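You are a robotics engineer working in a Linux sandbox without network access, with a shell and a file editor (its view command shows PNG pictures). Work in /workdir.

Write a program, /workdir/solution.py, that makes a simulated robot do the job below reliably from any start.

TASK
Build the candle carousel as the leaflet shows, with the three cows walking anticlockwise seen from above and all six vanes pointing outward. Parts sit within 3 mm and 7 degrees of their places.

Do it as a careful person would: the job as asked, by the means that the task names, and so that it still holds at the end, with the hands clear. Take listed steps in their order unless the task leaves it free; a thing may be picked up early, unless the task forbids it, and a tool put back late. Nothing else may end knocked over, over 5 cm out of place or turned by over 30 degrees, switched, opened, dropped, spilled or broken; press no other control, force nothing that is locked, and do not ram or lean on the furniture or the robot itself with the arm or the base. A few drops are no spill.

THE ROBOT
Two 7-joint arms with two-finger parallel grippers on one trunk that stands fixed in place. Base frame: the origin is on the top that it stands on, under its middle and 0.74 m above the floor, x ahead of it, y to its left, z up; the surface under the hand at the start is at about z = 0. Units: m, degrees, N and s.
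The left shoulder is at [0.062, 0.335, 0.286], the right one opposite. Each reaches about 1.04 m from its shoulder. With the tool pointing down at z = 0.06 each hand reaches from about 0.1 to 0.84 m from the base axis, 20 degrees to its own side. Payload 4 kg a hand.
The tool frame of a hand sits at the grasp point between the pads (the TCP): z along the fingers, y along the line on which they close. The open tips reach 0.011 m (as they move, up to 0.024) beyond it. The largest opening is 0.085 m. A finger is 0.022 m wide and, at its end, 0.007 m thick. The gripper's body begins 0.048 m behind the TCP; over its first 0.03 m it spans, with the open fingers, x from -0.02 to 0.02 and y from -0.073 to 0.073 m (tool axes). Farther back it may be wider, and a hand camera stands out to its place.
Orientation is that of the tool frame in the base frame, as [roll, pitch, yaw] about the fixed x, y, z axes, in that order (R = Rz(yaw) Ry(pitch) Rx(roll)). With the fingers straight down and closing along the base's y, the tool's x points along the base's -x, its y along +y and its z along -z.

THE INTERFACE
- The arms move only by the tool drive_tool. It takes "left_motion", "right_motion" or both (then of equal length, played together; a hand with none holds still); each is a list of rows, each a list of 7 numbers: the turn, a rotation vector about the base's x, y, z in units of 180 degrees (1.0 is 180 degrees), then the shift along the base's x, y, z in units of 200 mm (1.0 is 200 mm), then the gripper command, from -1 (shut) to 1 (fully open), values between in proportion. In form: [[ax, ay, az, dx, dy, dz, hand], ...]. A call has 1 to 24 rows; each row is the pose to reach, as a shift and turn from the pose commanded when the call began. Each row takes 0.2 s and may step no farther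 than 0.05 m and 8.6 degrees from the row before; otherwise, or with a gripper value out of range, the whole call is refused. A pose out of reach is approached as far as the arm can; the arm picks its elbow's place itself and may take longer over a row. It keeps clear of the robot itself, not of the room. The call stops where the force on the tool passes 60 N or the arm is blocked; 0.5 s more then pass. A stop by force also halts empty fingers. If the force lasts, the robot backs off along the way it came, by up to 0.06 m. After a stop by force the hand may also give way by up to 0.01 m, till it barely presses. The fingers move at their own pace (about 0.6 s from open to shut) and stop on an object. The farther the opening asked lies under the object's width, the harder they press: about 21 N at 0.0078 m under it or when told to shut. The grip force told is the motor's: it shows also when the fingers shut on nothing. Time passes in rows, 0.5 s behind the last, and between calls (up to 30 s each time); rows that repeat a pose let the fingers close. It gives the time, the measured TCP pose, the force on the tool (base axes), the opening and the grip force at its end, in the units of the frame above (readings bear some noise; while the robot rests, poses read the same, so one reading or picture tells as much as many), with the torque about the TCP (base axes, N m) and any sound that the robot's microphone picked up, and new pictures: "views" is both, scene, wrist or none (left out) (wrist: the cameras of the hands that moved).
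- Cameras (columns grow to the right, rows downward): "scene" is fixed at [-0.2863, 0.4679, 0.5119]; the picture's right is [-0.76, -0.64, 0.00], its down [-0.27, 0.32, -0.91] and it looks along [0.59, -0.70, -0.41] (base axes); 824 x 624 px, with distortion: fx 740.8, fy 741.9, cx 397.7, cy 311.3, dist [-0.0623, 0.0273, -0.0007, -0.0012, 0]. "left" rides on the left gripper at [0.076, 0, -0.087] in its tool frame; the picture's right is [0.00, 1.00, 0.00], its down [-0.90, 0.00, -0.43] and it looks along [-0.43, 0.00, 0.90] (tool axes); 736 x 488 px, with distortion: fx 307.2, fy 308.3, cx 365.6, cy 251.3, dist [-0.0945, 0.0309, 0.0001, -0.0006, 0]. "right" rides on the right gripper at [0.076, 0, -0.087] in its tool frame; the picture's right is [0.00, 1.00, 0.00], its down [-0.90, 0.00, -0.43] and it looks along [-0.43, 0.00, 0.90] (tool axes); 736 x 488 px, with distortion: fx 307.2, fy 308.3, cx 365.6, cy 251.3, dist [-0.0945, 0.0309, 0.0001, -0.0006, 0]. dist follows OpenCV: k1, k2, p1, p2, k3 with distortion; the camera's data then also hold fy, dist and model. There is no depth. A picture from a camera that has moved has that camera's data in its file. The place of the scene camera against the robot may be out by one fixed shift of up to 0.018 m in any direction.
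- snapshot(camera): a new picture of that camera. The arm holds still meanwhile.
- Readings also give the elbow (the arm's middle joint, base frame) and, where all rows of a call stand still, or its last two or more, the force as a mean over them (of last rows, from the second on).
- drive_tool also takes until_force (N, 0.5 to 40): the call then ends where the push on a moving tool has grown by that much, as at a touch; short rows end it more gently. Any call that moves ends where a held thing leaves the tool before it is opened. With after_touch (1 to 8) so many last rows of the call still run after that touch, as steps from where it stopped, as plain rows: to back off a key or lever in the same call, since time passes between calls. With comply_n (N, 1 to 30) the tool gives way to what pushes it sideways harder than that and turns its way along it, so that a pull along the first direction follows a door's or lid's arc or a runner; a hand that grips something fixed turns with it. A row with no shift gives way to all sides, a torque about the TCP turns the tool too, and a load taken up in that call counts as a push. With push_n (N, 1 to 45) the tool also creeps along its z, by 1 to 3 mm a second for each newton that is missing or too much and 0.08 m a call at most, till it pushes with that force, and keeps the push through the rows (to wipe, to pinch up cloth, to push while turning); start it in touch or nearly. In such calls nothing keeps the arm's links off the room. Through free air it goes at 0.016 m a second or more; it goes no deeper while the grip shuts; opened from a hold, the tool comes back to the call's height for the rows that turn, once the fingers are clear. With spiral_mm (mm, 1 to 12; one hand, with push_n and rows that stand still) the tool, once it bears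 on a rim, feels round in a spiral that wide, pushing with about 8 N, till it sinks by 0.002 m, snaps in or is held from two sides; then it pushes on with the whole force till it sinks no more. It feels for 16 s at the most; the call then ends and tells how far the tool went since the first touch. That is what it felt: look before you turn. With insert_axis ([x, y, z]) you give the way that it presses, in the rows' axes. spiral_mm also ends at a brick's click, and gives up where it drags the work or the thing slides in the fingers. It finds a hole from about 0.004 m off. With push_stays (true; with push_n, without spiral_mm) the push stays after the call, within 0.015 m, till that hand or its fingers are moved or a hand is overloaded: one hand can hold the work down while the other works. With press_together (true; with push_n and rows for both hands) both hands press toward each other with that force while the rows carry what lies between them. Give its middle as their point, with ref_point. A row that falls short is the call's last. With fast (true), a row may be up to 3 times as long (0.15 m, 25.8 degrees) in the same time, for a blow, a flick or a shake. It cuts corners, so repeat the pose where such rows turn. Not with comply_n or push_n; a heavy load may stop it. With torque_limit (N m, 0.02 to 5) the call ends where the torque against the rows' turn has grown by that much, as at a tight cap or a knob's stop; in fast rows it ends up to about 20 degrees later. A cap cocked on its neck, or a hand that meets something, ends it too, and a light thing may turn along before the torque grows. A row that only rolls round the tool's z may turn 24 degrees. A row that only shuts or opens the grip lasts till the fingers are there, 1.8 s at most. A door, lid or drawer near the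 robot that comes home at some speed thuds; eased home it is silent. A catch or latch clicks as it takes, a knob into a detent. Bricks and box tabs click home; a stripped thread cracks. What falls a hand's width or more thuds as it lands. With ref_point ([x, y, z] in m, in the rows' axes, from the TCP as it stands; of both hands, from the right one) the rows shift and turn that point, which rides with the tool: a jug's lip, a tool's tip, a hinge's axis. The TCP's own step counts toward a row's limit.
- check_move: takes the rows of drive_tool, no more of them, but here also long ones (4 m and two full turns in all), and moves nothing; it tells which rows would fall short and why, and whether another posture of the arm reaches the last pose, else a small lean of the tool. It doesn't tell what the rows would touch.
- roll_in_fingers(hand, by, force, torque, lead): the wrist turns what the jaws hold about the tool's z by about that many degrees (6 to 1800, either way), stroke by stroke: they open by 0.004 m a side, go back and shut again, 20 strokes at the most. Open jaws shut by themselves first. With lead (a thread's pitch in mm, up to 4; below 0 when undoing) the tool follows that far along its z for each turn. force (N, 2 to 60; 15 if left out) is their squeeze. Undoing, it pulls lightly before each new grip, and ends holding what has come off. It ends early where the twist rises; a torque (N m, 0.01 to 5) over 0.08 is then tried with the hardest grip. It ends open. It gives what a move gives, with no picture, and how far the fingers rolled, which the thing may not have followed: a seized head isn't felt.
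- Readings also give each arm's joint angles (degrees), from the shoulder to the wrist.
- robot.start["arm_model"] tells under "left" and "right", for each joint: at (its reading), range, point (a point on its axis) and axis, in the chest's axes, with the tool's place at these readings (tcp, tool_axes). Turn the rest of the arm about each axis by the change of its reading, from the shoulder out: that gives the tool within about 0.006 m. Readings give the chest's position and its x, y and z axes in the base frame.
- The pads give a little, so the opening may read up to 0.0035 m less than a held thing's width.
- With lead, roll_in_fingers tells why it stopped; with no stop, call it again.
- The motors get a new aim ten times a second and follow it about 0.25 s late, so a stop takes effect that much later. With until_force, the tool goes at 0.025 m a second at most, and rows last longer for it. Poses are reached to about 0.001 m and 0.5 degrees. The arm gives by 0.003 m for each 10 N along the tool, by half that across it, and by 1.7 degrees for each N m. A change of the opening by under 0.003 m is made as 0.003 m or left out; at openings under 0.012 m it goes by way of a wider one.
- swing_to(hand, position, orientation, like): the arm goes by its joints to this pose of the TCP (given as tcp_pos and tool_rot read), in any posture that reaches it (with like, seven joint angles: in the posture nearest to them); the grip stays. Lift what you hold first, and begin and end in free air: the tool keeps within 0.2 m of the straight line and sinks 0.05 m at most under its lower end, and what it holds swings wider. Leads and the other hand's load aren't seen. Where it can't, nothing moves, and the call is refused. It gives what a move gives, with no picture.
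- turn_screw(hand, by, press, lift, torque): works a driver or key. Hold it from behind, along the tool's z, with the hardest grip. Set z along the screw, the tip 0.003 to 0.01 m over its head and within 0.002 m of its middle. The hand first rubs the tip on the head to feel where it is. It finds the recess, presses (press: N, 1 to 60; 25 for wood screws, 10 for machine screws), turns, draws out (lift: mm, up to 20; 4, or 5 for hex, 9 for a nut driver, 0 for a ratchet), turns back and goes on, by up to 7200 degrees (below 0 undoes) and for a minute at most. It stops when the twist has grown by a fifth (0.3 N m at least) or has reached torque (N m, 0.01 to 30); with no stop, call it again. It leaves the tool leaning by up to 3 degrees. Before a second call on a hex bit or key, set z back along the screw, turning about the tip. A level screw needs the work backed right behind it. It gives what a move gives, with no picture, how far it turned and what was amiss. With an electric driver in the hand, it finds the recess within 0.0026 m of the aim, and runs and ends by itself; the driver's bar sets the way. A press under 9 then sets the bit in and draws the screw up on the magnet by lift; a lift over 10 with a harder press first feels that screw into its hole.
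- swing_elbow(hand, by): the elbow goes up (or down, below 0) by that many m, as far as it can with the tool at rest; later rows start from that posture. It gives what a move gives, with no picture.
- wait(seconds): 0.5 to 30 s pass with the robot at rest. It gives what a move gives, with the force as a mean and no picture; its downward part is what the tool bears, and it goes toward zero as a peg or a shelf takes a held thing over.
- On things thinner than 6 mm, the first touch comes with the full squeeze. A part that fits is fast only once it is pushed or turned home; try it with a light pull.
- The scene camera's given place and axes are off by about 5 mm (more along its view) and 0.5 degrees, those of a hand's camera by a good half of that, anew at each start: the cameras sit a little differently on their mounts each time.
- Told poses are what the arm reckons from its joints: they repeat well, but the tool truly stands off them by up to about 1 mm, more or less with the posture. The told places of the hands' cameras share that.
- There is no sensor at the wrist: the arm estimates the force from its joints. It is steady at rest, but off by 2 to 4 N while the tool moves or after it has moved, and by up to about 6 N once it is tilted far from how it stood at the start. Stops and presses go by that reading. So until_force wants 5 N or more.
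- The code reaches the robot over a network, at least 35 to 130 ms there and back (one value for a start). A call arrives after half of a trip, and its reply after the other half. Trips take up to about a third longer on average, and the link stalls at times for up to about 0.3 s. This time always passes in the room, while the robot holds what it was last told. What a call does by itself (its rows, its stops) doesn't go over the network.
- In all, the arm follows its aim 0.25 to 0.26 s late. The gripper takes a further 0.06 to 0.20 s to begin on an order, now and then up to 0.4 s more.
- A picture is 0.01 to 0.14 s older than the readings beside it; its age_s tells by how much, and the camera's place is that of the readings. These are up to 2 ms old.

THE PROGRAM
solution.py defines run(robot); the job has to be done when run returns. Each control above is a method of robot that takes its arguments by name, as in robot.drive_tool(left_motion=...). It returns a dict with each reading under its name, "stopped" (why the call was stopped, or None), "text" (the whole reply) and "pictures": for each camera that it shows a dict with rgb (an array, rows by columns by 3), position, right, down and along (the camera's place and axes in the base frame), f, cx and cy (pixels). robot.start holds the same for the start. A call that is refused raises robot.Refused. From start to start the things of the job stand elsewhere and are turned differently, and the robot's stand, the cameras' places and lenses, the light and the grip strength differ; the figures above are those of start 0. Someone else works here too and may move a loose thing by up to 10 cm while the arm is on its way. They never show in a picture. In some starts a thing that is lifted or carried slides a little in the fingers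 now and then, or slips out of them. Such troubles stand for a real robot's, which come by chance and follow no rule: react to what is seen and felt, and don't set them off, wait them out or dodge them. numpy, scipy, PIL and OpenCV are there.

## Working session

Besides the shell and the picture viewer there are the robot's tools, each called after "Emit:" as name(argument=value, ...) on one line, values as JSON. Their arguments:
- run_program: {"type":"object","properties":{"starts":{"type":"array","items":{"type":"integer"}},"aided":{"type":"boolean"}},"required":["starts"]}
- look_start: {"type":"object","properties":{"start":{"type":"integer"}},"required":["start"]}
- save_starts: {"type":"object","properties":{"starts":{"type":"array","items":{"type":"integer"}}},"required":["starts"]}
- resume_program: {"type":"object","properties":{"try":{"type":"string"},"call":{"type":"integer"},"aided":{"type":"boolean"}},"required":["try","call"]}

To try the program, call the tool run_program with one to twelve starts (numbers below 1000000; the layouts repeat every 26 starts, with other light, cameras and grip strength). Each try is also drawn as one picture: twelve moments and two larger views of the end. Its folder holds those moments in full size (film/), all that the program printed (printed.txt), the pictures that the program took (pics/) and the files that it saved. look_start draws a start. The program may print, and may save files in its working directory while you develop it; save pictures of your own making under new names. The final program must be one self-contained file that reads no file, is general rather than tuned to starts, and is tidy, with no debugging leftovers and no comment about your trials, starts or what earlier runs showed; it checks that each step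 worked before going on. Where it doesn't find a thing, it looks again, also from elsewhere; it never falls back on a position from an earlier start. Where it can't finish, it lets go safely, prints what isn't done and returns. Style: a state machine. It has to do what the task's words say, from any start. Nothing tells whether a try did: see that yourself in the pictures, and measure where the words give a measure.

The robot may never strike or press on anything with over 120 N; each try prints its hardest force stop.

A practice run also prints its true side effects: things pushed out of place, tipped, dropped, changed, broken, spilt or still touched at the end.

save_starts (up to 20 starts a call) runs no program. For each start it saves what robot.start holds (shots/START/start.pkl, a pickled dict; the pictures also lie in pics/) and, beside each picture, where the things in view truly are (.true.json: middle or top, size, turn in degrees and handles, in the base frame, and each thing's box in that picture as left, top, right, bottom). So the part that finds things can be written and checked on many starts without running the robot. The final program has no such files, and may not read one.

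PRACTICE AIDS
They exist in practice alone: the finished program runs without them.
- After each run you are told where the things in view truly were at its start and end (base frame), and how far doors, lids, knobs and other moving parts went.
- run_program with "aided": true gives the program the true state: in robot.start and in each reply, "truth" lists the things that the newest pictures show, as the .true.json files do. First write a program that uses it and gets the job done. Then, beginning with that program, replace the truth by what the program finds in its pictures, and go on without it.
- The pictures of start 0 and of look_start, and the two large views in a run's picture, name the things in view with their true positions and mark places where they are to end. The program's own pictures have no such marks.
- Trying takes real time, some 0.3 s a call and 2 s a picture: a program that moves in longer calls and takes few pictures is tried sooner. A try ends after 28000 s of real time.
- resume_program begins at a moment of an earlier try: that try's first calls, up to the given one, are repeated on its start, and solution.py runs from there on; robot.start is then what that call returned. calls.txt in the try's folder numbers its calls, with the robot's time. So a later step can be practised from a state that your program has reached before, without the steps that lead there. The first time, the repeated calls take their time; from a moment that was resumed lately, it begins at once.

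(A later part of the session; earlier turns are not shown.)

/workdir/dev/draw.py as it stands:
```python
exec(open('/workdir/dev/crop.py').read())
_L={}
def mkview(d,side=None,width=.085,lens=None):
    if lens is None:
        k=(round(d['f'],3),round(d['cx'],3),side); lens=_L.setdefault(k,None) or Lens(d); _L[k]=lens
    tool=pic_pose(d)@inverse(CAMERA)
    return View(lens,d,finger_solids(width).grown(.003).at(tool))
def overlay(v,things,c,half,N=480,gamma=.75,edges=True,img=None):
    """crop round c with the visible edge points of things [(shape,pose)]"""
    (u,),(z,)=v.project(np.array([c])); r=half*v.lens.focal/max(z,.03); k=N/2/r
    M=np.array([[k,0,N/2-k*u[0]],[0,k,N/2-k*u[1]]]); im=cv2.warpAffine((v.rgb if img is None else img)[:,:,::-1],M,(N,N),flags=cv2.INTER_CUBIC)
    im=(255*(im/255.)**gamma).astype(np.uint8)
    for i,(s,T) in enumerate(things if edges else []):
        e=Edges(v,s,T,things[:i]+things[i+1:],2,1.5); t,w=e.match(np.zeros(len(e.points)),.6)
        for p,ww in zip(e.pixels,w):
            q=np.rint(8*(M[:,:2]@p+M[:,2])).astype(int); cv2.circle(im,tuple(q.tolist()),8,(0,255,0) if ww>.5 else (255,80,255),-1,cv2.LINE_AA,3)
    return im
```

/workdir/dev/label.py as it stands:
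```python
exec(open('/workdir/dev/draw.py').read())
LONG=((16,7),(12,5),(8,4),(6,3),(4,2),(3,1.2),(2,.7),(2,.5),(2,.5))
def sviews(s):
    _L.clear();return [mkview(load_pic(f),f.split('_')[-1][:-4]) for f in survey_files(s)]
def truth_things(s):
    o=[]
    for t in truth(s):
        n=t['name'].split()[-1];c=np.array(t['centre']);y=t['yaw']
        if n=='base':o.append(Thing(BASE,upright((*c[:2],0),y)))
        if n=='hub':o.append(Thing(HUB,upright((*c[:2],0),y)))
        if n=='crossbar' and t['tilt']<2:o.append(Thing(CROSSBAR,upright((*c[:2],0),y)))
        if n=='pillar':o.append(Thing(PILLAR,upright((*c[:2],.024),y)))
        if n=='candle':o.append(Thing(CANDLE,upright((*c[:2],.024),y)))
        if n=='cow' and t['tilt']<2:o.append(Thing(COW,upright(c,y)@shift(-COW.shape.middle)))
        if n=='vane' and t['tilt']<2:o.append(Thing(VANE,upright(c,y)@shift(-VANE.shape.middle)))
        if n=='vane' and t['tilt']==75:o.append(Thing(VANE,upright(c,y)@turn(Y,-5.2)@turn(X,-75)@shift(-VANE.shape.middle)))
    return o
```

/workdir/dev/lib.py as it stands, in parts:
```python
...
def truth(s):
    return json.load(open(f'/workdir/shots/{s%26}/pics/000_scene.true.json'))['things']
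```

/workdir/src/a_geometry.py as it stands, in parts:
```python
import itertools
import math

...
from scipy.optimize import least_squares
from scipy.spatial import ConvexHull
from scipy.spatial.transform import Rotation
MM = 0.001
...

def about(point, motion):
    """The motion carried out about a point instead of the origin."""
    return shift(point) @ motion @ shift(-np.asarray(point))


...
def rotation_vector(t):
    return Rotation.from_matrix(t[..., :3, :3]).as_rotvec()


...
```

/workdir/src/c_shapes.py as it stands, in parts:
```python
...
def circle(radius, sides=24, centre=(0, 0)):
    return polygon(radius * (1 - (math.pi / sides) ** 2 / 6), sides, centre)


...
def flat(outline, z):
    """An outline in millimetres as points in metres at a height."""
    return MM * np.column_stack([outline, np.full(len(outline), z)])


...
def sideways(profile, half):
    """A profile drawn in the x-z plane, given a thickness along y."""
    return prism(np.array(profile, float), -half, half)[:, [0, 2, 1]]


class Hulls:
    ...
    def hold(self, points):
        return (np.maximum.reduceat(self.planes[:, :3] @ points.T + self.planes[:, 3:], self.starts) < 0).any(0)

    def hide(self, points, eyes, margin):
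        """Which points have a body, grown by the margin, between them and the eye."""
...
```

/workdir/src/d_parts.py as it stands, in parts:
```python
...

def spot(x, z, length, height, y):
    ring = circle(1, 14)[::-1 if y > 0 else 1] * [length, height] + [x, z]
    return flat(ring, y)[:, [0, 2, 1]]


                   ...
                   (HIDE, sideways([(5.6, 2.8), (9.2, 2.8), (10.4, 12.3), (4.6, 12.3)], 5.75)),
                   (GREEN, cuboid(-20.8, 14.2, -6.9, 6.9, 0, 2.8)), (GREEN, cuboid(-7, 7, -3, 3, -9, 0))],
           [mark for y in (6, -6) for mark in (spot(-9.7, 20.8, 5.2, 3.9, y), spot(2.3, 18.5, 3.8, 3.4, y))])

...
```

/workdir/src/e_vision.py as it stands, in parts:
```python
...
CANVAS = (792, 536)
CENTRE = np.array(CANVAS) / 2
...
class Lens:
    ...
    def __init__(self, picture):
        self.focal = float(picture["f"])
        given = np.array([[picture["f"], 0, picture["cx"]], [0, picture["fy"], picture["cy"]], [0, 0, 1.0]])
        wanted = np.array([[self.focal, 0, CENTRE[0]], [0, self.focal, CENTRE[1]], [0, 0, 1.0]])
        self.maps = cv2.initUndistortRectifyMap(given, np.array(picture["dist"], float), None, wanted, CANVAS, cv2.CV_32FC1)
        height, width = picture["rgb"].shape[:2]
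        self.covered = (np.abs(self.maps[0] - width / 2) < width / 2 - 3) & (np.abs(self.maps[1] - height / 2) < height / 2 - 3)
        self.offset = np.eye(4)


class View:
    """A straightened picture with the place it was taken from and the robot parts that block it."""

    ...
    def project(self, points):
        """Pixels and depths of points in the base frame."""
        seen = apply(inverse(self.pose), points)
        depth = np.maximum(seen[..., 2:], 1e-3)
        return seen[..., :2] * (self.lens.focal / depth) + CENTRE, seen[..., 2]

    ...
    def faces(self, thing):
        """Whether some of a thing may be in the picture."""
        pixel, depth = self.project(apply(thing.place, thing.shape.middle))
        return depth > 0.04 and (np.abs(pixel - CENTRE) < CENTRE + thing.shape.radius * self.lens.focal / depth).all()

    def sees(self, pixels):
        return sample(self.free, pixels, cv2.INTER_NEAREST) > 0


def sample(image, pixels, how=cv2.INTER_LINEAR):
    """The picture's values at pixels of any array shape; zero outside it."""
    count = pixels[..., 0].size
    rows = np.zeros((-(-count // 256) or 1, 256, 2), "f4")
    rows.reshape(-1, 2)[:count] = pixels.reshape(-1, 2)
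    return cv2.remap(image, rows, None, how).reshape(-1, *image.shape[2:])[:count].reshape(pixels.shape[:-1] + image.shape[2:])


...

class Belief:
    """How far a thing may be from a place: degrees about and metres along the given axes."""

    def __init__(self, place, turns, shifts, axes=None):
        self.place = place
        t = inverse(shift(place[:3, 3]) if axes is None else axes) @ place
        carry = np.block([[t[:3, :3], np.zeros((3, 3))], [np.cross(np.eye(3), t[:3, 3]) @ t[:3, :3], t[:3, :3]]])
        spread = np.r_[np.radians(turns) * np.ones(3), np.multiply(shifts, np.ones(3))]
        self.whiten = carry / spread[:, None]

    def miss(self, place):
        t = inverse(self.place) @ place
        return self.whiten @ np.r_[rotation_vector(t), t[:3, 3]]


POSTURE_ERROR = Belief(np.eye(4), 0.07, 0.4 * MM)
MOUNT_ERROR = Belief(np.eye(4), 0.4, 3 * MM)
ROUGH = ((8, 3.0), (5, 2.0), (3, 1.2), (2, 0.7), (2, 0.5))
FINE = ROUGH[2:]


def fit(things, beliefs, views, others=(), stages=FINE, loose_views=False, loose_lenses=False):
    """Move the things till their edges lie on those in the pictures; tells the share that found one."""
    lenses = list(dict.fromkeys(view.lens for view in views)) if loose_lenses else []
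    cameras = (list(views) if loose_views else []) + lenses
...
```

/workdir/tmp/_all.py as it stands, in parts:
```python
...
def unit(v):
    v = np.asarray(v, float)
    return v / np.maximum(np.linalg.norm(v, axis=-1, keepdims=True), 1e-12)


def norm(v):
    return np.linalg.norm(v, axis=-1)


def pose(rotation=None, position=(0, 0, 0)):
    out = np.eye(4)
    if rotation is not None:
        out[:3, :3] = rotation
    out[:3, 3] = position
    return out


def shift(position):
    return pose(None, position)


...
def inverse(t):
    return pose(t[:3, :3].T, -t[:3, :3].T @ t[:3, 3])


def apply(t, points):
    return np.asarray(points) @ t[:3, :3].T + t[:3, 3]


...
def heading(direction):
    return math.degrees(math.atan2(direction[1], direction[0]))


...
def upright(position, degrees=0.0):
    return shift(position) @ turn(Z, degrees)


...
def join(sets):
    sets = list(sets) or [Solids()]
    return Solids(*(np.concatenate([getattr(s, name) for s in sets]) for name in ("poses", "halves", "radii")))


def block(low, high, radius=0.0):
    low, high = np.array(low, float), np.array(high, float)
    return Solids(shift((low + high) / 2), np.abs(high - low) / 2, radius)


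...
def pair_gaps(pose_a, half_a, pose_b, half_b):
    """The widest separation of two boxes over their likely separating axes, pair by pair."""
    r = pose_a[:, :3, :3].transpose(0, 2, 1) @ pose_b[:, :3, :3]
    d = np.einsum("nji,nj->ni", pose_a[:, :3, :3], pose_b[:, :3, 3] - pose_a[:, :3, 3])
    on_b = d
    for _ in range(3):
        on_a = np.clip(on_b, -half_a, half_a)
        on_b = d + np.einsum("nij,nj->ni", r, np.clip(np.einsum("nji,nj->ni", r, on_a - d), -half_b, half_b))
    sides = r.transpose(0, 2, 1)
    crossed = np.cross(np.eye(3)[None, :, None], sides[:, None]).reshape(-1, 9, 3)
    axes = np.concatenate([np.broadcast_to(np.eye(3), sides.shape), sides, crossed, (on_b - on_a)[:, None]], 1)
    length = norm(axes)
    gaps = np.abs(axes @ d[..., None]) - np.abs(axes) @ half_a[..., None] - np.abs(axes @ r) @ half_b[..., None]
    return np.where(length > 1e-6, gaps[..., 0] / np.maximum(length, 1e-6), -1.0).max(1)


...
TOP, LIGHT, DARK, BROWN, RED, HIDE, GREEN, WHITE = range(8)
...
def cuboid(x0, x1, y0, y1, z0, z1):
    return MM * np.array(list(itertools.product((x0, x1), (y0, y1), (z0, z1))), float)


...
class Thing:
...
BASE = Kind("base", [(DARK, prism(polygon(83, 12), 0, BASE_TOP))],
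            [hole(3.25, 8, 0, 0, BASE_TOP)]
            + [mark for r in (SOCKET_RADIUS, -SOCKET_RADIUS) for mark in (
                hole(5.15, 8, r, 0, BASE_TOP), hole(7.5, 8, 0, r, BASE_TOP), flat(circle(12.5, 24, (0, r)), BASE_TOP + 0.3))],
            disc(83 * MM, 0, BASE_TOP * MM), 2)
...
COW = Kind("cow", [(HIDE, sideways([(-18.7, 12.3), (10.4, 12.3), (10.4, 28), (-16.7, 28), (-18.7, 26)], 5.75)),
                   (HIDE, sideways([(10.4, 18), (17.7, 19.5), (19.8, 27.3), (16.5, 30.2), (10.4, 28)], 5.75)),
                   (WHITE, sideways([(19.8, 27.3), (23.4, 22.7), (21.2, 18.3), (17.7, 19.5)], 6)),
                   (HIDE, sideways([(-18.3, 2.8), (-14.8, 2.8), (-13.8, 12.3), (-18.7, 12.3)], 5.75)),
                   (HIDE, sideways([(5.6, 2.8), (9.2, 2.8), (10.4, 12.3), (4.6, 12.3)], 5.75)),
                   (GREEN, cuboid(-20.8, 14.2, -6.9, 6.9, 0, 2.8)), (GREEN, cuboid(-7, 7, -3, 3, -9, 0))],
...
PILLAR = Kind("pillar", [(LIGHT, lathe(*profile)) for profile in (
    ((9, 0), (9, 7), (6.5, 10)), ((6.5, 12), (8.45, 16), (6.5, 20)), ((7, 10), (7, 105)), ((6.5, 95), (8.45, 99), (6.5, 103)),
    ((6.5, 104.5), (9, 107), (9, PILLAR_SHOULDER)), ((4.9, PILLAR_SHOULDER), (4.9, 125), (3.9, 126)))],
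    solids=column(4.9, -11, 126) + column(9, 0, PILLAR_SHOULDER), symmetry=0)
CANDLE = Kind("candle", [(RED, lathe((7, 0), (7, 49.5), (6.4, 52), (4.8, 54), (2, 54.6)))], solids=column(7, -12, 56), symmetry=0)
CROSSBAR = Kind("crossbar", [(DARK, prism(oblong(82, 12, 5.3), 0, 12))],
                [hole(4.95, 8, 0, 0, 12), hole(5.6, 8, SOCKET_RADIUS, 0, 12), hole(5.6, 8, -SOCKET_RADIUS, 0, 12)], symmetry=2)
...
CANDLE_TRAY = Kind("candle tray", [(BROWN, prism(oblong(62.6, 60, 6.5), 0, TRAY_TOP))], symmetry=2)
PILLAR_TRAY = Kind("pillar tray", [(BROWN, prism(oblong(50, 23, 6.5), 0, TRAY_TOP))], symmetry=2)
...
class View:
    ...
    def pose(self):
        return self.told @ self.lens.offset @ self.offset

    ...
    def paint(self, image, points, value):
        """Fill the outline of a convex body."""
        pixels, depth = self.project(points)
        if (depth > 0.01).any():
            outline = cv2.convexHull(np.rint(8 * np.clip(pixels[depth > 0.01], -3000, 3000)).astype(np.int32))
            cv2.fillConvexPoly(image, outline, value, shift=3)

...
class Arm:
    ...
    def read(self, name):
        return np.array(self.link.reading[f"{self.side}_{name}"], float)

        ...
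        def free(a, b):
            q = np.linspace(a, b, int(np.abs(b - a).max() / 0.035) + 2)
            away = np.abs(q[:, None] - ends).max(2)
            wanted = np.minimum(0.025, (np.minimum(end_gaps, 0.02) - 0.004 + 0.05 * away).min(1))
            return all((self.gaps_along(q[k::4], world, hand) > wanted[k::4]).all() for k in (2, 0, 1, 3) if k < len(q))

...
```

```bash
cd /workdir; cat >> dev/label.py <<'E'
KINDS={k.name:k for k in list(globals().values()) if isinstance(k,Kind)}
def boot(s):
    b=pickle.load(open('/workdir/tmp/boot.pkl','rb'))[s];vs=sviews(s)
    for k,l in _L.items(): l.offset=b['lens'][k[2]]
    return vs,[Thing(KINDS[n],T) for n,T,q in b['things']]
E
cat > tmp/a.py <<'E'
exec(open('/workdir/dev/label.py').read())
rows=[];rng=np.random.default_rng(0)
for s in range(26):
    vs,th=boot(s);pil=[t for t in th if t.kind is PILLAR];can=[t for t in th if t.kind is CANDLE]
    c=(pil[0].place+pil[1].place)[:3,3]/2;th.append(Thing(PILLAR_TRAY,upright((*c[:2],0),heading(pil[0].place[:3,3]-c))))
    c=(can[0].place+can[1].place)[:3,3]/2;d=unit(can[0].place[:3,3]-c);d*=np.sign(d[0]);th.append(Thing(CANDLE_TRAY,upright((*c[:2],0),heading(d))@shift((0,.04,0))))
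    known=[t.middle for t in th]
    for i,v in enumerate(vs):
        lab=np.full(v.free.shape,99,np.uint8)
        v.paint(lab,np.array([(x,y,0) for x in(.09,.2) for y in(-.27,.25)]),TOP)
        v.paint(lab,np.array([(x,y,0) for x in(.3,.38) for y in(.0,.25)]),TOP)
        for t in truth(s):
            if 'base' in t['name'] or 'cross' in t['name']: v.paint(lab,apply(upright(t['centre'],t['yaw']),cuboid(-1,1,-1,1,-1,1)*500*(np.array(t['size'])+.006)),99)
        for t in truth(s):
            if t['name'].split()[-1] in('vane','cow','platter'): v.paint(lab,np.array(t['centre'])+cuboid(-1,1,-1,1,-1,1)*500*np.array([.12,.12,.17] if 'pla' in t['name'] else [.07,.07,.02]),99)
        pcs=[(norm(apply(t.place,p).mean(0)-v.pose[:3,3])+(t.kind in(BASE,CROSSBAR,PILLAR_TRAY,CANDLE_TRAY)),c,apply(t.place,p)) for t in th for c,p in zip(t.shape.colours,t.shape.pieces)]
        for d,c,p in sorted(pcs,key=lambda x:-x[0]): v.paint(lab,p,c)
        for t in th:
            if t.kind is COW:
                for m in t.shape.points[-56:].reshape(4,14,3):
                    if apply(inverse(t.place),v.pose[:3,3])[1]*m[0,1]>0: v.paint(lab,apply(t.place,m),WHITE)
        lab[v.free==0]=99;im=cv2.GaussianBlur(v.rgb.astype('f4'),(0,0),.8)
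        for c in range(8):
            m=cv2.erode((lab==c).astype(np.uint8),np.ones((3,3) if c>=HIDE else (5,5)))>0;px=im[m];px=px[rng.permutation(len(px))[:300]]
            rows+=[np.c_[np.full((len(px),3),(s,i,c)),px]]
rows=np.vstack(rows).astype('f4');np.save('/workdir/tmp/px.npy',rows)
def f(p): l=np.log(p+6);return np.c_[l[:,0]-l[:,1],l[:,2]-l[:,1],l[:,1]]
for s in(0,3,10,12):
    print(s,[np.median(f(rows[(rows[:,0]==s)&(rows[:,1]==i)&(rows[:,2]==0),3:]),0).round(2).tolist() for i in range(12)])
for s in range(26):
    for cam in(0,1):
        r=rows[(rows[:,0]==s)&(rows[:,1]//6==cam)];t=np.median(f(r[r[:,2]==0,3:]),0)
        if s%2==0: print(s,cam,t.round(2),*[(np.median(f(r[r[:,2]==c,3:]),0)-t).round(2) for c in range(1,6)])
E
time python3 tmp/a.py 2>&1 | grep -v -i warn | cut -c1-330
```

```text
0 [[0.14000000059604645, -0.2800000011920929, 4.489999771118164], [0.14000000059604645, -0.27000001072883606, 4.320000171661377], [0.14000000059604645, -0.2800000011920929, 4.449999809265137], [0.14000000059604645, -0.2800000011920929, 4.489999771118164], [0.14000000059604645, -0.2800000011920929, 4.420000076293945], [0.15999999
3 [[0.23999999463558197, -0.3400000035762787, 4.820000171661377], [0.25, -0.3499999940395355, 4.789999961853027], [0.25, -0.3499999940395355, 4.650000095367432], [0.25, -0.3499999940395355, 4.730000019073486], [0.25, -0.3499999940395355, 4.690000057220459], [0.25999999046325684, -0.3799999952316284, 4.579999923706055], [0.230000
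10 [[0.20999999344348907, -0.33000001311302185, 4.610000133514404], [0.20999999344348907, -0.3400000035762787, 4.519999980926514], [0.20999999344348907, -0.33000001311302185, 4.480000019073486], [0.20999999344348907, -0.3400000035762787, 4.420000076293945], [0.2199999988079071, -0.36000001430511475, 4.420000076293945], [0.209999
12 [[0.25, -0.3700000047683716, 4.630000114440918], [0.25999999046325684, -0.3799999952316284, 4.679999828338623], [0.25, -0.36000001430511475, 4.699999809265137], [0.27000001072883606, -0.38999998569488525, 4.599999904632568], [0.27000001072883606, -0.4000000059604645, 4.460000038146973], [0.27000001072883606, -0.40000000596046
0 0 [ 0.14 -0.28  4.43] [ 0.08 -0.25  0.25] [ 0.25 -0.18 -0.5 ] [ 0.22 -0.27 -0.28] [ 1.01  0.03 -0.87] [ 0.49 -0.39 -0.81]
0 1 [ 0.21 -0.32  4.6 ] [ 0.08 -0.24  0.29] [ 0.18 -0.08 -0.28] [ 0.18 -0.19 -0.16] [ 0.92  0.02 -0.84] [ 0.49 -0.37 -0.76]
2 0 [ 0.23 -0.34  4.44] [ 0.07 -0.24  0.38] [ 0.24 -0.19 -0.41] [ 0.21 -0.27 -0.22] [ 0.67  0.13 -0.38] [ 0.37 -0.23 -0.22]
2 1 [ 0.23 -0.34  4.53] [ 0.08 -0.23  0.27] [ 0.18 -0.08 -0.27] [ 0.2  -0.23 -0.21] [ 0.99  0.01 -0.84] [ 0.33 -0.13 -0.15]
4 0 [ 0.22 -0.37  4.51] [ 0.07 -0.23  0.36] [ 0.22 -0.13 -0.34] [ 0.2  -0.24 -0.22] [ 1.03 -0.   -1.33] [ 0.44 -0.31 -0.78]
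4 1 [ 0.19 -0.34  4.4 ] [ 0.08 -0.25  0.27] [ 0.13 -0.   -0.1 ] [ 0.2  -0.23 -0.15] [ 1.09 -0.04 -1.12] [ 0.4  -0.24 -0.29]
6 0 [ 0.31 -0.4   4.6 ] [ 0.09 -0.27  0.18] [ 0.25 -0.19 -0.43] [ 0.21 -0.27 -0.23] [ 0.7   0.1  -0.47] [ 0.45 -0.37 -0.64]
6 1 [ 0.23 -0.35  4.49] [ 0.1  -0.28  0.19] [ 0.18 -0.08 -0.28] [ 0.21 -0.26 -0.29] [ 1.17 -0.09 -1.14] [ 0.44 -0.32 -0.51]
8 0 [ 0.22 -0.33  4.58] [ 0.07 -0.23  0.23] [ 0.24 -0.16 -0.42] [ 0.22 -0.27 -0.35] [ 0.64  0.13 -0.36] [ 0.41 -0.31 -0.36]
8 1 [ 0.22 -0.34  4.45] [ 0.1  -0.29  0.09] [ 0.18 -0.07 -0.29] [ 0.19 -0.21 -0.2 ] [ 1.11 -0.08 -1.08] [ 0.42 -0.29 -0.41]
10 0 [ 0.21 -0.33  4.51] [ 0.07 -0.24  0.37] [ 0.26 -0.2  -0.52] [ 0.23 -0.29 -0.34] [ 0.88  0.06 -0.9 ] [ 0.45 -0.32 -0.84]
10 1 [ 0.24 -0.31  4.55] [ 0.08 -0.25  0.34] [ 0.19 -0.07 -0.38] [ 0.24 -0.29 -0.55] [ 1.08 -0.02 -1.25] [ 0.39 -0.21 -0.42]
12 0 [ 0.26 -0.38  4.61] [ 0.06 -0.23  0.35] [ 0.22 -0.15 -0.41] [ 0.2  -0.25 -0.25] [ 1.2  -0.04 -1.04] [ 0.35 -0.18 -0.2 ]
12 1 [ 0.23 -0.36  4.55] [ 0.08 -0.25  0.31] [ 0.16 -0.05 -0.23] [ 0.18 -0.2  -0.18] [ 0.89  0.01 -0.86] [ 0.37 -0.21 -0.3 ]
14 0 [ 0.24 -0.37  4.53] [ 0.07 -0.24  0.27] [ 0.22 -0.16 -0.34] [ 0.22 -0.27 -0.38] [ 0.73  0.1  -0.45] [ 0.42 -0.3  -0.29]
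14 1 [ 0.21 -0.35  4.55] [ 0.11 -0.3   0.06] [ 0.16 -0.08 -0.27] [ 0.2  -0.22 -0.23] [ 1.06 -0.04 -0.97] [ 0.35 -0.18 -0.28]
16 0 [ 0.24 -0.36  4.6 ] [ 0.07 -0.23  0.25] [ 0.24 -0.18 -0.45] [ 0.23 -0.27 -0.52] [ 0.94  0.03 -0.78] [ 0.44 -0.31 -0.74]
16 1 [ 0.24 -0.35  4.51] [ 0.1  -0.27  0.15] [ 0.16 -0.06 -0.25] [ 0.19 -0.22 -0.23] [ 0.75  0.07 -0.67] [ 0.38 -0.19 -0.29]
18 0 [ 0.2  -0.36  4.61] [ 0.07 -0.23  0.31] [ 0.23 -0.16 -0.37] [ 0.22 -0.26 -0.71] [ 0.64  0.14 -0.3 ] [ 0.35 -0.16 -0.2 ]
18 1 [ 0.25 -0.38  4.53] [ 0.08 -0.24  0.25] [ 0.17 -0.06 -0.23] [ 0.19 -0.2  -0.18] [ 0.99  0.01 -0.91] [ 0.36 -0.2  -0.26]
20 0 [ 0.24 -0.34  4.53] [ 0.06 -0.23  0.41] [ 0.24 -0.18 -0.42] [ 0.23 -0.29 -0.4 ] [ 0.9   0.07 -0.77] [ 0.46 -0.37 -0.45]
20 1 [ 0.24 -0.36  4.44] [ 0.07 -0.23  0.31] [ 0.17 -0.07 -0.29] [ 0.19 -0.22 -0.23] [ 1.14 -0.05 -0.99] [ 0.45 -0.33 -0.53]
22 0 [ 0.24 -0.36  4.52] [ 0.03 -0.2   0.56] [ 0.22 -0.14 -0.31] [ 0.2  -0.24 -0.12] [ 0.77  0.11 -0.51] [ 0.31 -0.09 -0.07]
22 1 [ 0.19 -0.32  4.56] [ 0.07 -0.23  0.41] [ 0.16 -0.04 -0.21] [ 0.18 -0.2  -0.13] [ 1.02 -0.04 -0.94] [ 0.44 -0.33 -0.45]
24 0 [ 0.22 -0.34  4.52] [ 0.08 -0.26  0.15] [ 0.23 -0.16 -0.37] [ 0.22 -0.28 -0.28] [ 1.27 -0.12 -1.12] [ 0.33 -0.18 -0.13]
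24 1 [ 0.21 -0.37  4.49] [ 0.09 -0.26  0.23] [ 0.17 -0.06 -0.25] [ 0.19 -0.22 -0.2 ] [ 1.23 -0.12 -1.06] [ 0.35 -0.16 -0.22]
real	0m9.630s
user	0m10.886s
sys	0m0.385s
```

```bash
cd /workdir; cat > tmp/a.py <<'E'
import numpy as np,cv2
rows=np.load('/workdir/tmp/px.npy').astype(float)
def f(p): l=np.log(p+6);return np.c_[l[:,0]-l[:,1],l[:,2]-l[:,1],l[:,1]]
F=f(rows[:,3:]);key=rows[:,0]*2+rows[:,1]//6
ref=[]
for k in range(52):
    m=key==k;t=np.median(F[m&(rows[:,2]==0)],0);F[m]-=t;ref.append(t)
print(np.mean(ref,0),np.std(ref,0),np.min(ref,0),np.max(ref,0))
np.save('/workdir/tmp/feat.npy',np.c_[rows[:,:3],F])
col=[(160,160,160),(0,255,255),(255,0,120),(0,130,255),(0,0,255),(255,120,255),(0,255,0),(255,255,255)]
ims=[]
for a,b,ra,rb in((0,1,(-.4,.8),(-.7,.4)),(1,2,(-.7,.4),(-2,1.2)),(0,2,(-.4,.8),(-2,1.2))):
    im=np.zeros((620,620,3))
    for c in range(8):
        x=F[rows[:,2]==c];h=np.histogram2d(x[:,b],x[:,a],310,(rb,ra))[0][::-1];h=cv2.GaussianBlur(h,(0,0),1);h=(h/h.max())**.5
        im=np.maximum(im,cv2.resize(h,(620,620))[...,None]*col[c])
    ims.append(im.astype(np.uint8))
cv2.imwrite('/workdir/tmp/m.png',np.hstack(ims));print(np.bincount(rows[:,2].astype(int)))
E
python3 tmp/a.py
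```

```text
[ 0.22590537 -0.35116729  4.53617553] [0.0274847  0.02755986 0.07462761] [ 0.1438177  -0.43324981  4.36691279] [ 0.31089187 -0.27914621  4.76529726]
[93600 89424 93600 70253 80481 69963 34640 17394]
```

View /workdir/tmp/m.png

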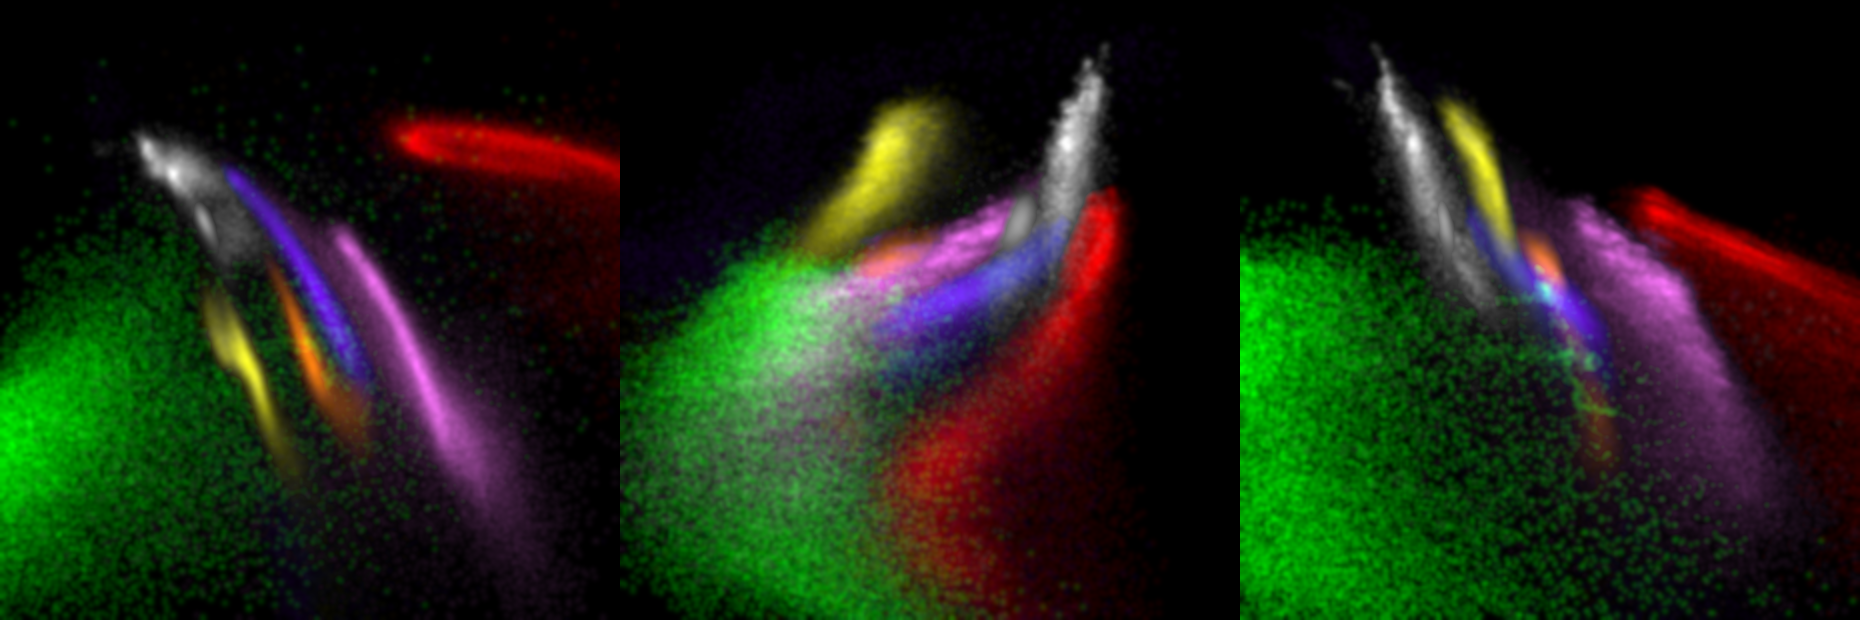

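```bash
cd /workdir; cat > dev/gmm.py <<'E'
import numpy as np,sys
D=np.load(sys.argv[1]);rng=np.random.default_rng(0)
names='TOP LIGHT DARK BROWN RED HIDE GREEN WHITE'.split()
def em(x,k,floor):
    o=np.argsort(x[:,2]);mu=np.array([x[i].mean(0) for i in np.array_split(o,k)]);C=np.array([np.cov(x[i].T) for i in np.array_split(o,k)])*.3;w=np.ones(k)/k
    for it in range(60):
        L=np.array([w[j]*np.exp(-.5*np.einsum('ni,ij,nj->n',x-mu[j],np.linalg.inv(C[j]),x-mu[j]))/np.sqrt(np.linalg.det(2*np.pi*C[j])) for j in range(k)])
        r=L/(L.sum(0)+floor);w=r.sum(1)/r.sum()
        mu=r@x/r.sum(1)[:,None];C=np.array([((x-mu[j]).T*r[j])@(x-mu[j])/r[j].sum()+np.diag([.008,.012,.1])**2 for j in range(k)])
    return w,mu,C,r.sum()/len(x)
print('PAINTS = (')
for c,k,floor in zip(range(8),(3,3,3,2,2,2,2,2),(.6,.5,.5,.5,.02,.15,.02,.3)):
    x=D[D[:,2]==c,3:];x=x[rng.permutation(len(x))[:30000]];w,mu,C,inl=em(x,k,floor)
    for j in range(k):
        S=C[j][::-1,::-1];L=np.linalg.cholesky(S)
        print(f'    ({names[c]}, {w[j]:.2f}, ({mu[j][2]:.2f}, {mu[j][1]:.3f}, {mu[j][0]:.3f}), ('+', '.join(f'{v:.3f}' for v in L[np.tril_indices(3)])+')),')
    print(names[c],inl,file=sys.stderr)
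print(')')
E
python3 dev/gmm.py tmp/feat.npy
```

```text
PAINTS = (
    (TOP, 0.01, (-0.77, -0.114, 0.081), (0.246, 0.022, 0.061, -0.020, -0.024, 0.018)),
    (TOP, 0.10, (-0.30, -0.068, 0.033), (0.170, 0.007, 0.032, -0.006, -0.009, 0.014)),
    (TOP, 0.89, (-0.00, 0.004, -0.003), (0.158, 0.007, 0.024, -0.005, -0.006, 0.012)),
    (LIGHT, 0.04, (-0.35, -0.411, 0.160), (0.207, 0.015, 0.053, -0.017, -0.012, 0.019)),
    (LIGHT, 0.49, (0.16, -0.275, 0.092), (0.208, 0.032, 0.039, -0.015, -0.012, 0.014)),
    (LIGHT, 0.47, (0.41, -0.213, 0.051), (0.170, 0.011, 0.034, -0.015, -0.012, 0.018)),
    (DARK, 0.01, (-0.94, -0.217, 0.298), (0.235, 0.016, 0.072, -0.006, -0.028, 0.026)),
    (DARK, 0.55, (-0.43, -0.165, 0.242), (0.171, 0.026, 0.058, -0.020, -0.027, 0.019)),
    (DARK, 0.44, (-0.21, -0.018, 0.144), (0.185, 0.045, 0.051, -0.038, -0.035, 0.019)),
    (BROWN, 0.20, (-0.90, -0.321, 0.283), (0.242, 0.002, 0.048, -0.013, -0.008, 0.023)),
    (BROWN, 0.80, (-0.23, -0.225, 0.197), (0.179, 0.030, 0.051, -0.017, -0.018, 0.014)),
    (RED, 0.50, (-1.32, -0.112, 1.178), (0.329, 0.008, 0.078, 0.010, -0.043, 0.147)),
    (RED, 0.50, (-0.30, 0.110, 0.666), (0.314, 0.035, 0.034, -0.157, -0.063, 0.094)),
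    (HIDE, 0.26, (-0.65, -0.248, 0.381), (0.495, 0.139, 0.082, -0.135, -0.056, 0.053)),
    (HIDE, 0.74, (-0.34, -0.242, 0.399), (0.273, 0.095, 0.080, -0.059, -0.040, 0.023)),
    (GREEN, 0.41, (-1.49, -0.394, -0.249), (0.391, -0.072, 0.129, -0.049, 0.047, 0.149)),
    (GREEN, 0.59, (-0.54, -0.414, -0.419), (0.275, 0.037, 0.098, -0.003, 0.084, 0.079)),
    (WHITE, 0.21, (-0.17, 0.001, 0.047), (0.191, 0.017, 0.040, -0.020, -0.007, 0.034)),
    (WHITE, 0.79, (0.39, 0.100, -0.061), (0.258, 0.015, 0.024, -0.028, -0.006, 0.024)),
)TOP 0.9238168600578853
LIGHT 0.975064578028562
DARK 0.8712648339554875
BROWN 0.9538692375519184
RED 0.960664420335707
HIDE 0.9235459980809361
GREEN 0.928964681965262
WHITE 0.9569481208513332
```

```bash
cd /workdir; python3 - <<'E'
s=open('src/a_geometry.py').read()
s=s.replace('''def about(point, motion):''','''def twists(steps):
    out = np.tile(np.eye(4), (len(steps), 1, 1))
    out[:, :3, :3], out[:, :3, 3] = Rotation.from_rotvec(steps[:, :3]).as_matrix(), steps[:, 3:]
    return out


def about(point, motion):''')
s=s.replace("import itertools\n","import functools\nimport itertools\n")
open('src/a_geometry.py','w').write(s)
s=open('src/c_shapes.py').read()
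s+='''
    @functools.cached_property
    def patches(self):
        """The outer surface in evenly spread patches: middles, normals, areas, colours and sides they show to."""
        corners, normals, colours = self.triangles
        areas = norm(np.cross(corners[:, 1] - corners[:, 0], corners[:, 2] - corners[:, 0])) / 2
        random, count = np.random.default_rng(0), 8000
        face = np.searchsorted(np.cumsum(areas), (np.arange(count) + 0.5) * areas.sum() / count)
        points = np.einsum("nk,nkj->nj", random.dirichlet((1, 1, 1), count), corners[face])
        outer = ~self.hulls.hold(points + 0.1 * MM * normals[face])
        points, normals, colours = points[outer], normals[face][outer], colours[face][outer]
        traits = np.column_stack([points / self.radius, 0.25 * normals, colours])
        middles = traits[np.linspace(0, len(traits) - 1, 150).astype(int)]
        for _ in range(8):
            member = np.unique(cKDTree(middles).query(traits)[1], return_inverse=True)[1]
            sizes = np.bincount(member)
            middles = np.stack([np.bincount(member, trait) for trait in traits.T], 1) / sizes[:, None]
        nearest = cKDTree(traits).query(middles)[1]
        points, normals = points[nearest], normals[nearest]
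        eyes = unit(np.array(list(itertools.product(range(-3, 4), repeat=3))) + 1e-3)
        shown = [~self.hulls.hide(points + 0.2 * MM * normals, eye, 0) | (normals @ eye < 0) for eye in eyes]
        return points, normals, sizes * areas.sum() / count, colours[nearest], np.array(shown, "f4")
'''
open('src/c_shapes.py','w').write(s)
s=open('src/a_geometry.py').read().replace("import ConvexHull","import ConvexHull, cKDTree");open('src/a_geometry.py','w').write(s)
s=open('src/d_parts.py').read()
s=s.replace('''def spot(x, z, length, height, y):
    ring = circle(1, 14)[::-1 if y > 0 else 1] * [length, height] + [x, z]
    return flat(ring, y)[:, [0, 2, 1]]
''','''def spot(x, z, length, height):
    return sideways(circle(1, 12) * [length, height] + [x, z], 6)
''')
s=s.replace('''(GREEN, cuboid(-7, 7, -3, 3, -9, 0))],
           [mark for y in (6, -6) for mark in (spot(-9.7, 20.8, 5.2, 3.9, y), spot(2.3, 18.5, 3.8, 3.4, y))])''','''(GREEN, cuboid(-7, 7, -3, 3, -9, 0)),
                   (WHITE, spot(-9.7, 20.8, 5.2, 3.9)), (WHITE, spot(2.3, 18.5, 3.8, 3.4))])''')
open('src/d_parts.py','w').write(s)
s=open('src/e_vision.py').read()
a=s.index("class Belief:");b=s.index("POSTURE_ERROR =")
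s=s[:a]+'''class Belief:
    """How far a thing may be from a place: degrees about and metres along the given axes."""

    def __init__(self, place, turns, shifts, axes=None):
        self.place, self.axes = place, shift(place[:3, 3]) if axes is None else axes
        self.spread = np.r_[np.radians(turns) * np.ones(3), np.multiply(shifts, np.ones(3))]
        t = inverse(self.axes) @ place
        carry = np.block([[t[:3, :3], np.zeros((3, 3))], [np.cross(np.eye(3), t[:3, 3]) @ t[:3, :3], t[:3, :3]]])
        self.whiten = carry / self.spread[:, None]

    def miss(self, places):
        t = inverse(self.axes) @ places @ inverse(self.place) @ self.axes
        return np.concatenate([rotation_vector(t), t[..., :3, 3]], -1) / self.spread

    def varied(self, places, spread, random):
        """The places, each moved at random along the axes as they ride with it."""
        axes = inverse(self.place) @ self.axes
        moves = twists(random.normal(size=(len(places), 6)) * np.minimum(spread, self.spread))
        level_axes = places @ axes
        level_axes[:, :3, :3] = self.axes[:3, :3]
        return level_axes @ moves @ np.linalg.inv(level_axes) @ places


'''+s[b:]
s=s.replace("        self.offset = np.eye(4)\n\n\nclass View","        self.offset = np.eye(4)\n        self.table_tone = np.zeros(3)\n\n\nclass View")
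open('src/e_vision.py','w').write(s)
E
cat > src/f_colour.py <<'E'


# ------------------------------------------------------------------ colours, and finding things by them

# Each paint as a few clouds of tones (see tones) relative to the table's: middle, and the root of the spread.
PAINTS = (
    (TOP, (-1.20, -0.100, 0.070), (0.600, 0.030, 0.070, -0.020, -0.024, 0.030)),
    (TOP, (-0.30, -0.068, 0.033), (0.200, 0.007, 0.032, -0.006, -0.009, 0.014)),
    (TOP, (-0.00, 0.004, -0.003), (0.158, 0.007, 0.024, -0.005, -0.006, 0.012)),
    (LIGHT, (-0.45, -0.411, 0.160), (0.300, 0.015, 0.053, -0.017, -0.012, 0.019)),
    (LIGHT, (0.16, -0.275, 0.092), (0.208, 0.032, 0.039, -0.015, -0.012, 0.014)),
    (LIGHT, (0.41, -0.213, 0.051), (0.170, 0.011, 0.034, -0.015, -0.012, 0.018)),
    (DARK, (-1.04, -0.217, 0.298), (0.300, 0.016, 0.072, -0.006, -0.028, 0.026)),
    (DARK, (-0.43, -0.165, 0.242), (0.171, 0.026, 0.058, -0.020, -0.027, 0.019)),
    (DARK, (-0.21, -0.018, 0.144), (0.185, 0.045, 0.051, -0.038, -0.035, 0.019)),
    (BROWN, (-0.90, -0.321, 0.283), (0.242, 0.002, 0.048, -0.013, -0.008, 0.023)),
    (BROWN, (-0.23, -0.225, 0.197), (0.179, 0.030, 0.051, -0.017, -0.018, 0.014)),
    (RED, (-1.32, -0.112, 1.178), (0.329, 0.008, 0.078, 0.010, -0.043, 0.147)),
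    (RED, (-0.30, 0.110, 0.666), (0.314, 0.035, 0.034, -0.157, -0.063, 0.094)),
    (HIDE, (-0.85, -0.348, 0.481), (0.395, 0.100, 0.082, -0.100, -0.056, 0.053)),
    (HIDE, (-0.34, -0.242, 0.399), (0.273, 0.095, 0.080, -0.059, -0.040, 0.023)),
    (GREEN, (-1.49, -0.394, -0.249), (0.391, -0.072, 0.129, -0.049, 0.047, 0.149)),
    (GREEN, (-0.54, -0.414, -0.419), (0.275, 0.037, 0.098, -0.003, 0.084, 0.079)),
    (WHITE, (-0.17, 0.001, 0.047), (0.191, 0.017, 0.040, -0.020, -0.007, 0.034)),
    (WHITE, (0.39, 0.100, -0.061), (0.258, 0.015, 0.024, -0.028, -0.006, 0.024)),
)
TONE_LOW, TONE_STEP, TONE_COUNT = np.array([-3, -1, -0.9], "f4"), np.array([0.1, 0.016, 0.016], "f4"), (42, 88, 160)


def tones(rgb):
    """Lightness, blueness and redness on a logarithmic scale."""
    logs = np.log(np.asarray(rgb, "f4") + 6)
    return np.stack([logs[..., 1], logs[..., 2] - logs[..., 1], logs[..., 0] - logs[..., 1]], -1)


@functools.cache
def tone_table():
    """For each paint and tone, from -1 (surely not this paint) to 1 (surely it)."""
    grid = TONE_LOW + TONE_STEP * np.indices(TONE_COUNT, "f4").reshape(3, -1).T
    density = np.zeros((8, len(grid)), "f4")
    for paint, middle, numbers in PAINTS:
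        root = np.zeros((3, 3), "f4")
        root[np.tril_indices(3)] = numbers
        off = (grid - np.array(middle, "f4")) @ np.linalg.inv(root).T
        density[paint] += (1 + (off * off).sum(1) / 8) ** -5.5 / np.linalg.det(root)
    return (2 * density / (density.sum(0) + 0.3) - 1).astype("f2")


def evidence(view, paints, known=(), low=(0, 0), high=CANVAS, above=1.0):
    """How far each pixel of a window speaks for each paint. Known things explain their own pixels,
    and those that reach over the given height may hide what is looked for."""
    window = slice(low[1], high[1]), slice(low[0], high[0])
    tone = tones(cv2.GaussianBlur(view.rgb[window].astype("f4"), (0, 0), 0.8)) - view.lens.table_tone.astype("f4")
    cell = np.rint((tone - TONE_LOW) / TONE_STEP).astype(np.int32)
    index = np.ravel_multi_index(cell.transpose(2, 0, 1), TONE_COUNT, mode="clip")
    maps = np.array([tone_table()[paint][index] for paint in paints], "f4")
    explained, hidden = np.zeros((2, *view.free.shape), np.uint8)
    for thing in known:
        if view.faces(thing):
            for paint, points in zip(thing.shape.colours, thing.shape.pieces):
                points = apply(thing.place, points)
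                for mask, applies in ((explained, paint in paints), (hidden, points[:, 2].max() > above)):
                    if applies:
                        view.paint(mask, points, 1)
    explained = cv2.dilate(explained[window], np.ones((4, 4))) > 0
    maps = np.where(explained, np.minimum(maps, 0), maps)
    return np.where(hidden[window] > 0, np.maximum(maps, -0.25), maps) * view.free[window]


class Judge:
    """Scores places of a shape by how much of its paint it covers in some views, and how little else."""

    def __init__(self, shape, views, known, centre, reach):
        points, normals, self.areas, colours, self.shown = shape.patches
        self.middle, self.normals = shape.middle, normals.T.astype("f4")
        self.points = np.vstack([points.T, np.ones(len(points))]).astype("f4")
        paints, self.layers = np.unique(colours, return_inverse=True)
        self.windows = []
        for view in views:
            pixel, depth = view.project(centre)
            half = reach * view.lens.focal / max(depth - reach, 0.03) * (1 + 0.3 * norm(pixel - CENTRE) / view.lens.focal)
            low, high = (np.clip(pixel + sign * half, 0, CANVAS).astype(int) for sign in (-1, 1))
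            if depth > 0.04 and (high - low).min() > 8:
                maps = np.pad(evidence(view, list(paints), known, low, high, centre[2] + 4 * MM), ((0, 0), (2, 2), (2, 2)))
                lens = np.array([[view.lens.focal, 0, CENTRE[0] - low[0] + 2], [0, view.lens.focal, CENTRE[1] - low[1] + 2], [0, 0, 1]])
                self.windows.append((view.pose[:3, 3], lens @ inverse(view.pose)[:3], depth, maps, view.lens.focal))
        self.blurred = []

    def focus(self, blur):
        self.blurred = [np.vstack([cv2.GaussianBlur(layer, (0, 0), max(blur * focal / depth, 0.5)) for layer in maps])
                        for _, _, depth, maps, focal in self.windows]

    def __call__(self, places):
        """The area in square metres that fits less the area that does not, and the area that is in sight."""
        score, sighted = np.zeros((2, len(places)))
        for (eye, projection, depth, maps, _), image in zip(self.windows, self.blurred):
            sight = unit(np.einsum("nji,nj->ni", places[:, :3, :3], eye - places[:, :3, 3]) - self.middle)
            weights = np.maximum(sight.astype("f4") @ self.normals, 0) * self.shown[np.rint(3 * sight + 3).astype(int) @ [49, 7, 1]]
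            u, v, w = ((projection @ places).transpose(1, 0, 2).reshape(-1, 4).astype("f4") @ self.points).reshape(3, len(places), -1)
            w = 1 / np.maximum(w, 0.02)
            rows = np.clip(v * w, 0, maps.shape[1] - 1) + (self.layers * maps.shape[1]).astype("f4")
            found = cv2.remap(image, u * w, rows, cv2.INTER_LINEAR)
            weights *= w * w
            score += (weights * found) @ self.areas * depth ** 2
            sighted += (weights * (np.abs(found) > 0.02)) @ self.areas * depth ** 2
        return score, sighted


def distinct(kind, places, count, apart=0.004):
    """The first places that differ from those before them."""
    marks = kind.shape.middle + kind.shape.radius * 0.6 * np.array([Z, -Z, X, Y][:4 if kind.symmetry == 1 else 2])
    spots = np.einsum("nij,kj->nki", places[:, :3, :3], marks) + places[:, None, :3, 3]
    chosen, free = [], np.ones(len(places), bool)
    while free.any() and len(chosen) < count:
        chosen.append(np.argmax(free))
        free &= norm(spots - spots[chosen[-1]]).max(1) > apart
    return chosen


def search(kind, belief, judge, tries):
    """The places that the colours speak for most, found by narrowing down a random crowd."""
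    random = np.random.default_rng(1)
    points = kind.shape.points[ConvexHull(kind.shape.points).vertices]

    def rated(places):
        places[:, 2, 3] -= np.minimum((places[:, 2, :3] @ points.T).min(1) + places[:, 2, 3] + MM, 0)
        return judge(places)[0] - 2e-6 * len(judge.windows) * (belief.miss(places) ** 2).sum(1)

    places = belief.varied(np.tile(belief.place, (tries, 1, 1)), 9, random)
    places[0] = belief.place
    for share, children, step in ((1 / 12, 8, 4), (1 / 24, 10, 3), (1 / 50, 14, 2.2), (1 / 100, 20, 1.6), (0, 30, 1.1), (0, 30, 0.7), (0, 30, 0.5)):
        judge.focus(step * 0.6 * MM)
        places = places[np.argsort(-rated(places))[:tries // 4]]
        places = places[distinct(kind, places, max(round(tries * share), 4), 0.005)]
        spread = np.repeat([step * MM / (0.45 * kind.shape.radius), step * MM], 3)
        for _ in range(2):
            brood = belief.varied(np.repeat(places, children, 0), spread * 0.8, random)
            brood[::children] = places
            best = rated(brood).reshape(-1, children).argmax(1)
            places = brood[best + children * np.arange(len(places))]
    scores = rated(places)
    order = np.argsort(-scores)
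    return places[order][scores[order] >= scores.max() - 0.2 * abs(scores.max())]


def recognise(kind, belief, views, known, tries=600):
    """The thing at its best place within the belief, with how well its colours and its edges fit there."""
    centre = apply(belief.place, kind.shape.middle)
    judge = Judge(kind.shape, views, known, centre, kind.shape.radius + 2.5 * belief.spread[3:].max() + 0.005)
    options = []
    for place in search(kind, belief, judge, tries) if judge.windows else ():
        thing = Thing(kind, place)
        near = Belief(place, 6, 3 * MM, shift(thing.middle)) if belief.spread[:3].max() > 0.6 else belief
        thing.support = fit([thing], [near], views, known, FINE)[0]
        (score,), (sighted,) = judge(thing.place[None])
        thing.score, thing.cover = score, score / (sighted + 2e-5)
        options.append(thing)
    most = max([abs(thing.score) for thing in options] + [1e-9])
    return max(options, key=lambda thing: thing.score / most + thing.support, default=None)
E
cat > tmp/a.py <<'E'
exec(open('/workdir/dev/label.py').read())
col=np.array([(90,90,90),(0,255,255),(255,0,120),(0,130,255),(0,0,255),(255,120,255),(0,255,0),(255,255,255)])
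g=np.stack(np.meshgrid(np.arange(.08,.5,.01),np.arange(-.35,.3,.01),0),-1).reshape(-1,3);ims=[]
for s,i in((0,2),(0,8),(8,10),(23,7)):
    vs,th=boot(s)
    for L in _L.values():
        T=np.vstack([tones(sample(cv2.blur(v.rgb,(3,3)),px[v.sees(px)])) for v in vs if v.lens is L for px in[v.project(g)[0]]])
        m=np.median(T,0);print(m,end=' ')
        for r in(.1,.06,.04,.03,.03,.03): m=np.median(T[norm((T-m)*[.1,1,1])<r],0)
        L.table_tone=m;print(m)
    t=time.time();e=evidence(vs[i],range(8));print(time.time()-t)
    ims+=[vs[i].rgb[:,:,::-1][::-1,::-1],np.einsum('kij,kc->ijc',(e+1)/2*vs[i].free,col).clip(0,255).astype(np.uint8)[::-1,::-1]]
grid([cv2.resize(i,None,fx=.9,fy=.9,interpolation=cv2.INTER_AREA) for i in ims],2)
E
python3 tmp/a.py
```

```text
[ 4.2341 -0.3392  0.1777] [ 4.4188 -0.28    0.1439]
[ 4.4188 -0.3691  0.2624] [ 4.6444 -0.3219  0.2108]
0.3895282745361328
[ 4.2341 -0.3392  0.1777] [ 4.4188 -0.28    0.1439]
[ 4.4188 -0.3691  0.2624] [ 4.6444 -0.3219  0.2108]
0.03330254554748535
[ 4.4308 -0.3837  0.254 ] [ 4.5951 -0.324   0.2151]
[ 4.2485 -0.3864  0.2636] [ 4.4543 -0.3386  0.2187]
0.03157448768615723
[ 4.4998 -0.4169  0.2877] [ 4.5747 -0.3778  0.2689]
[ 4.3944 -0.3542  0.2017] [ 4.5747 -0.312   0.1744]
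0.0429692268371582
```

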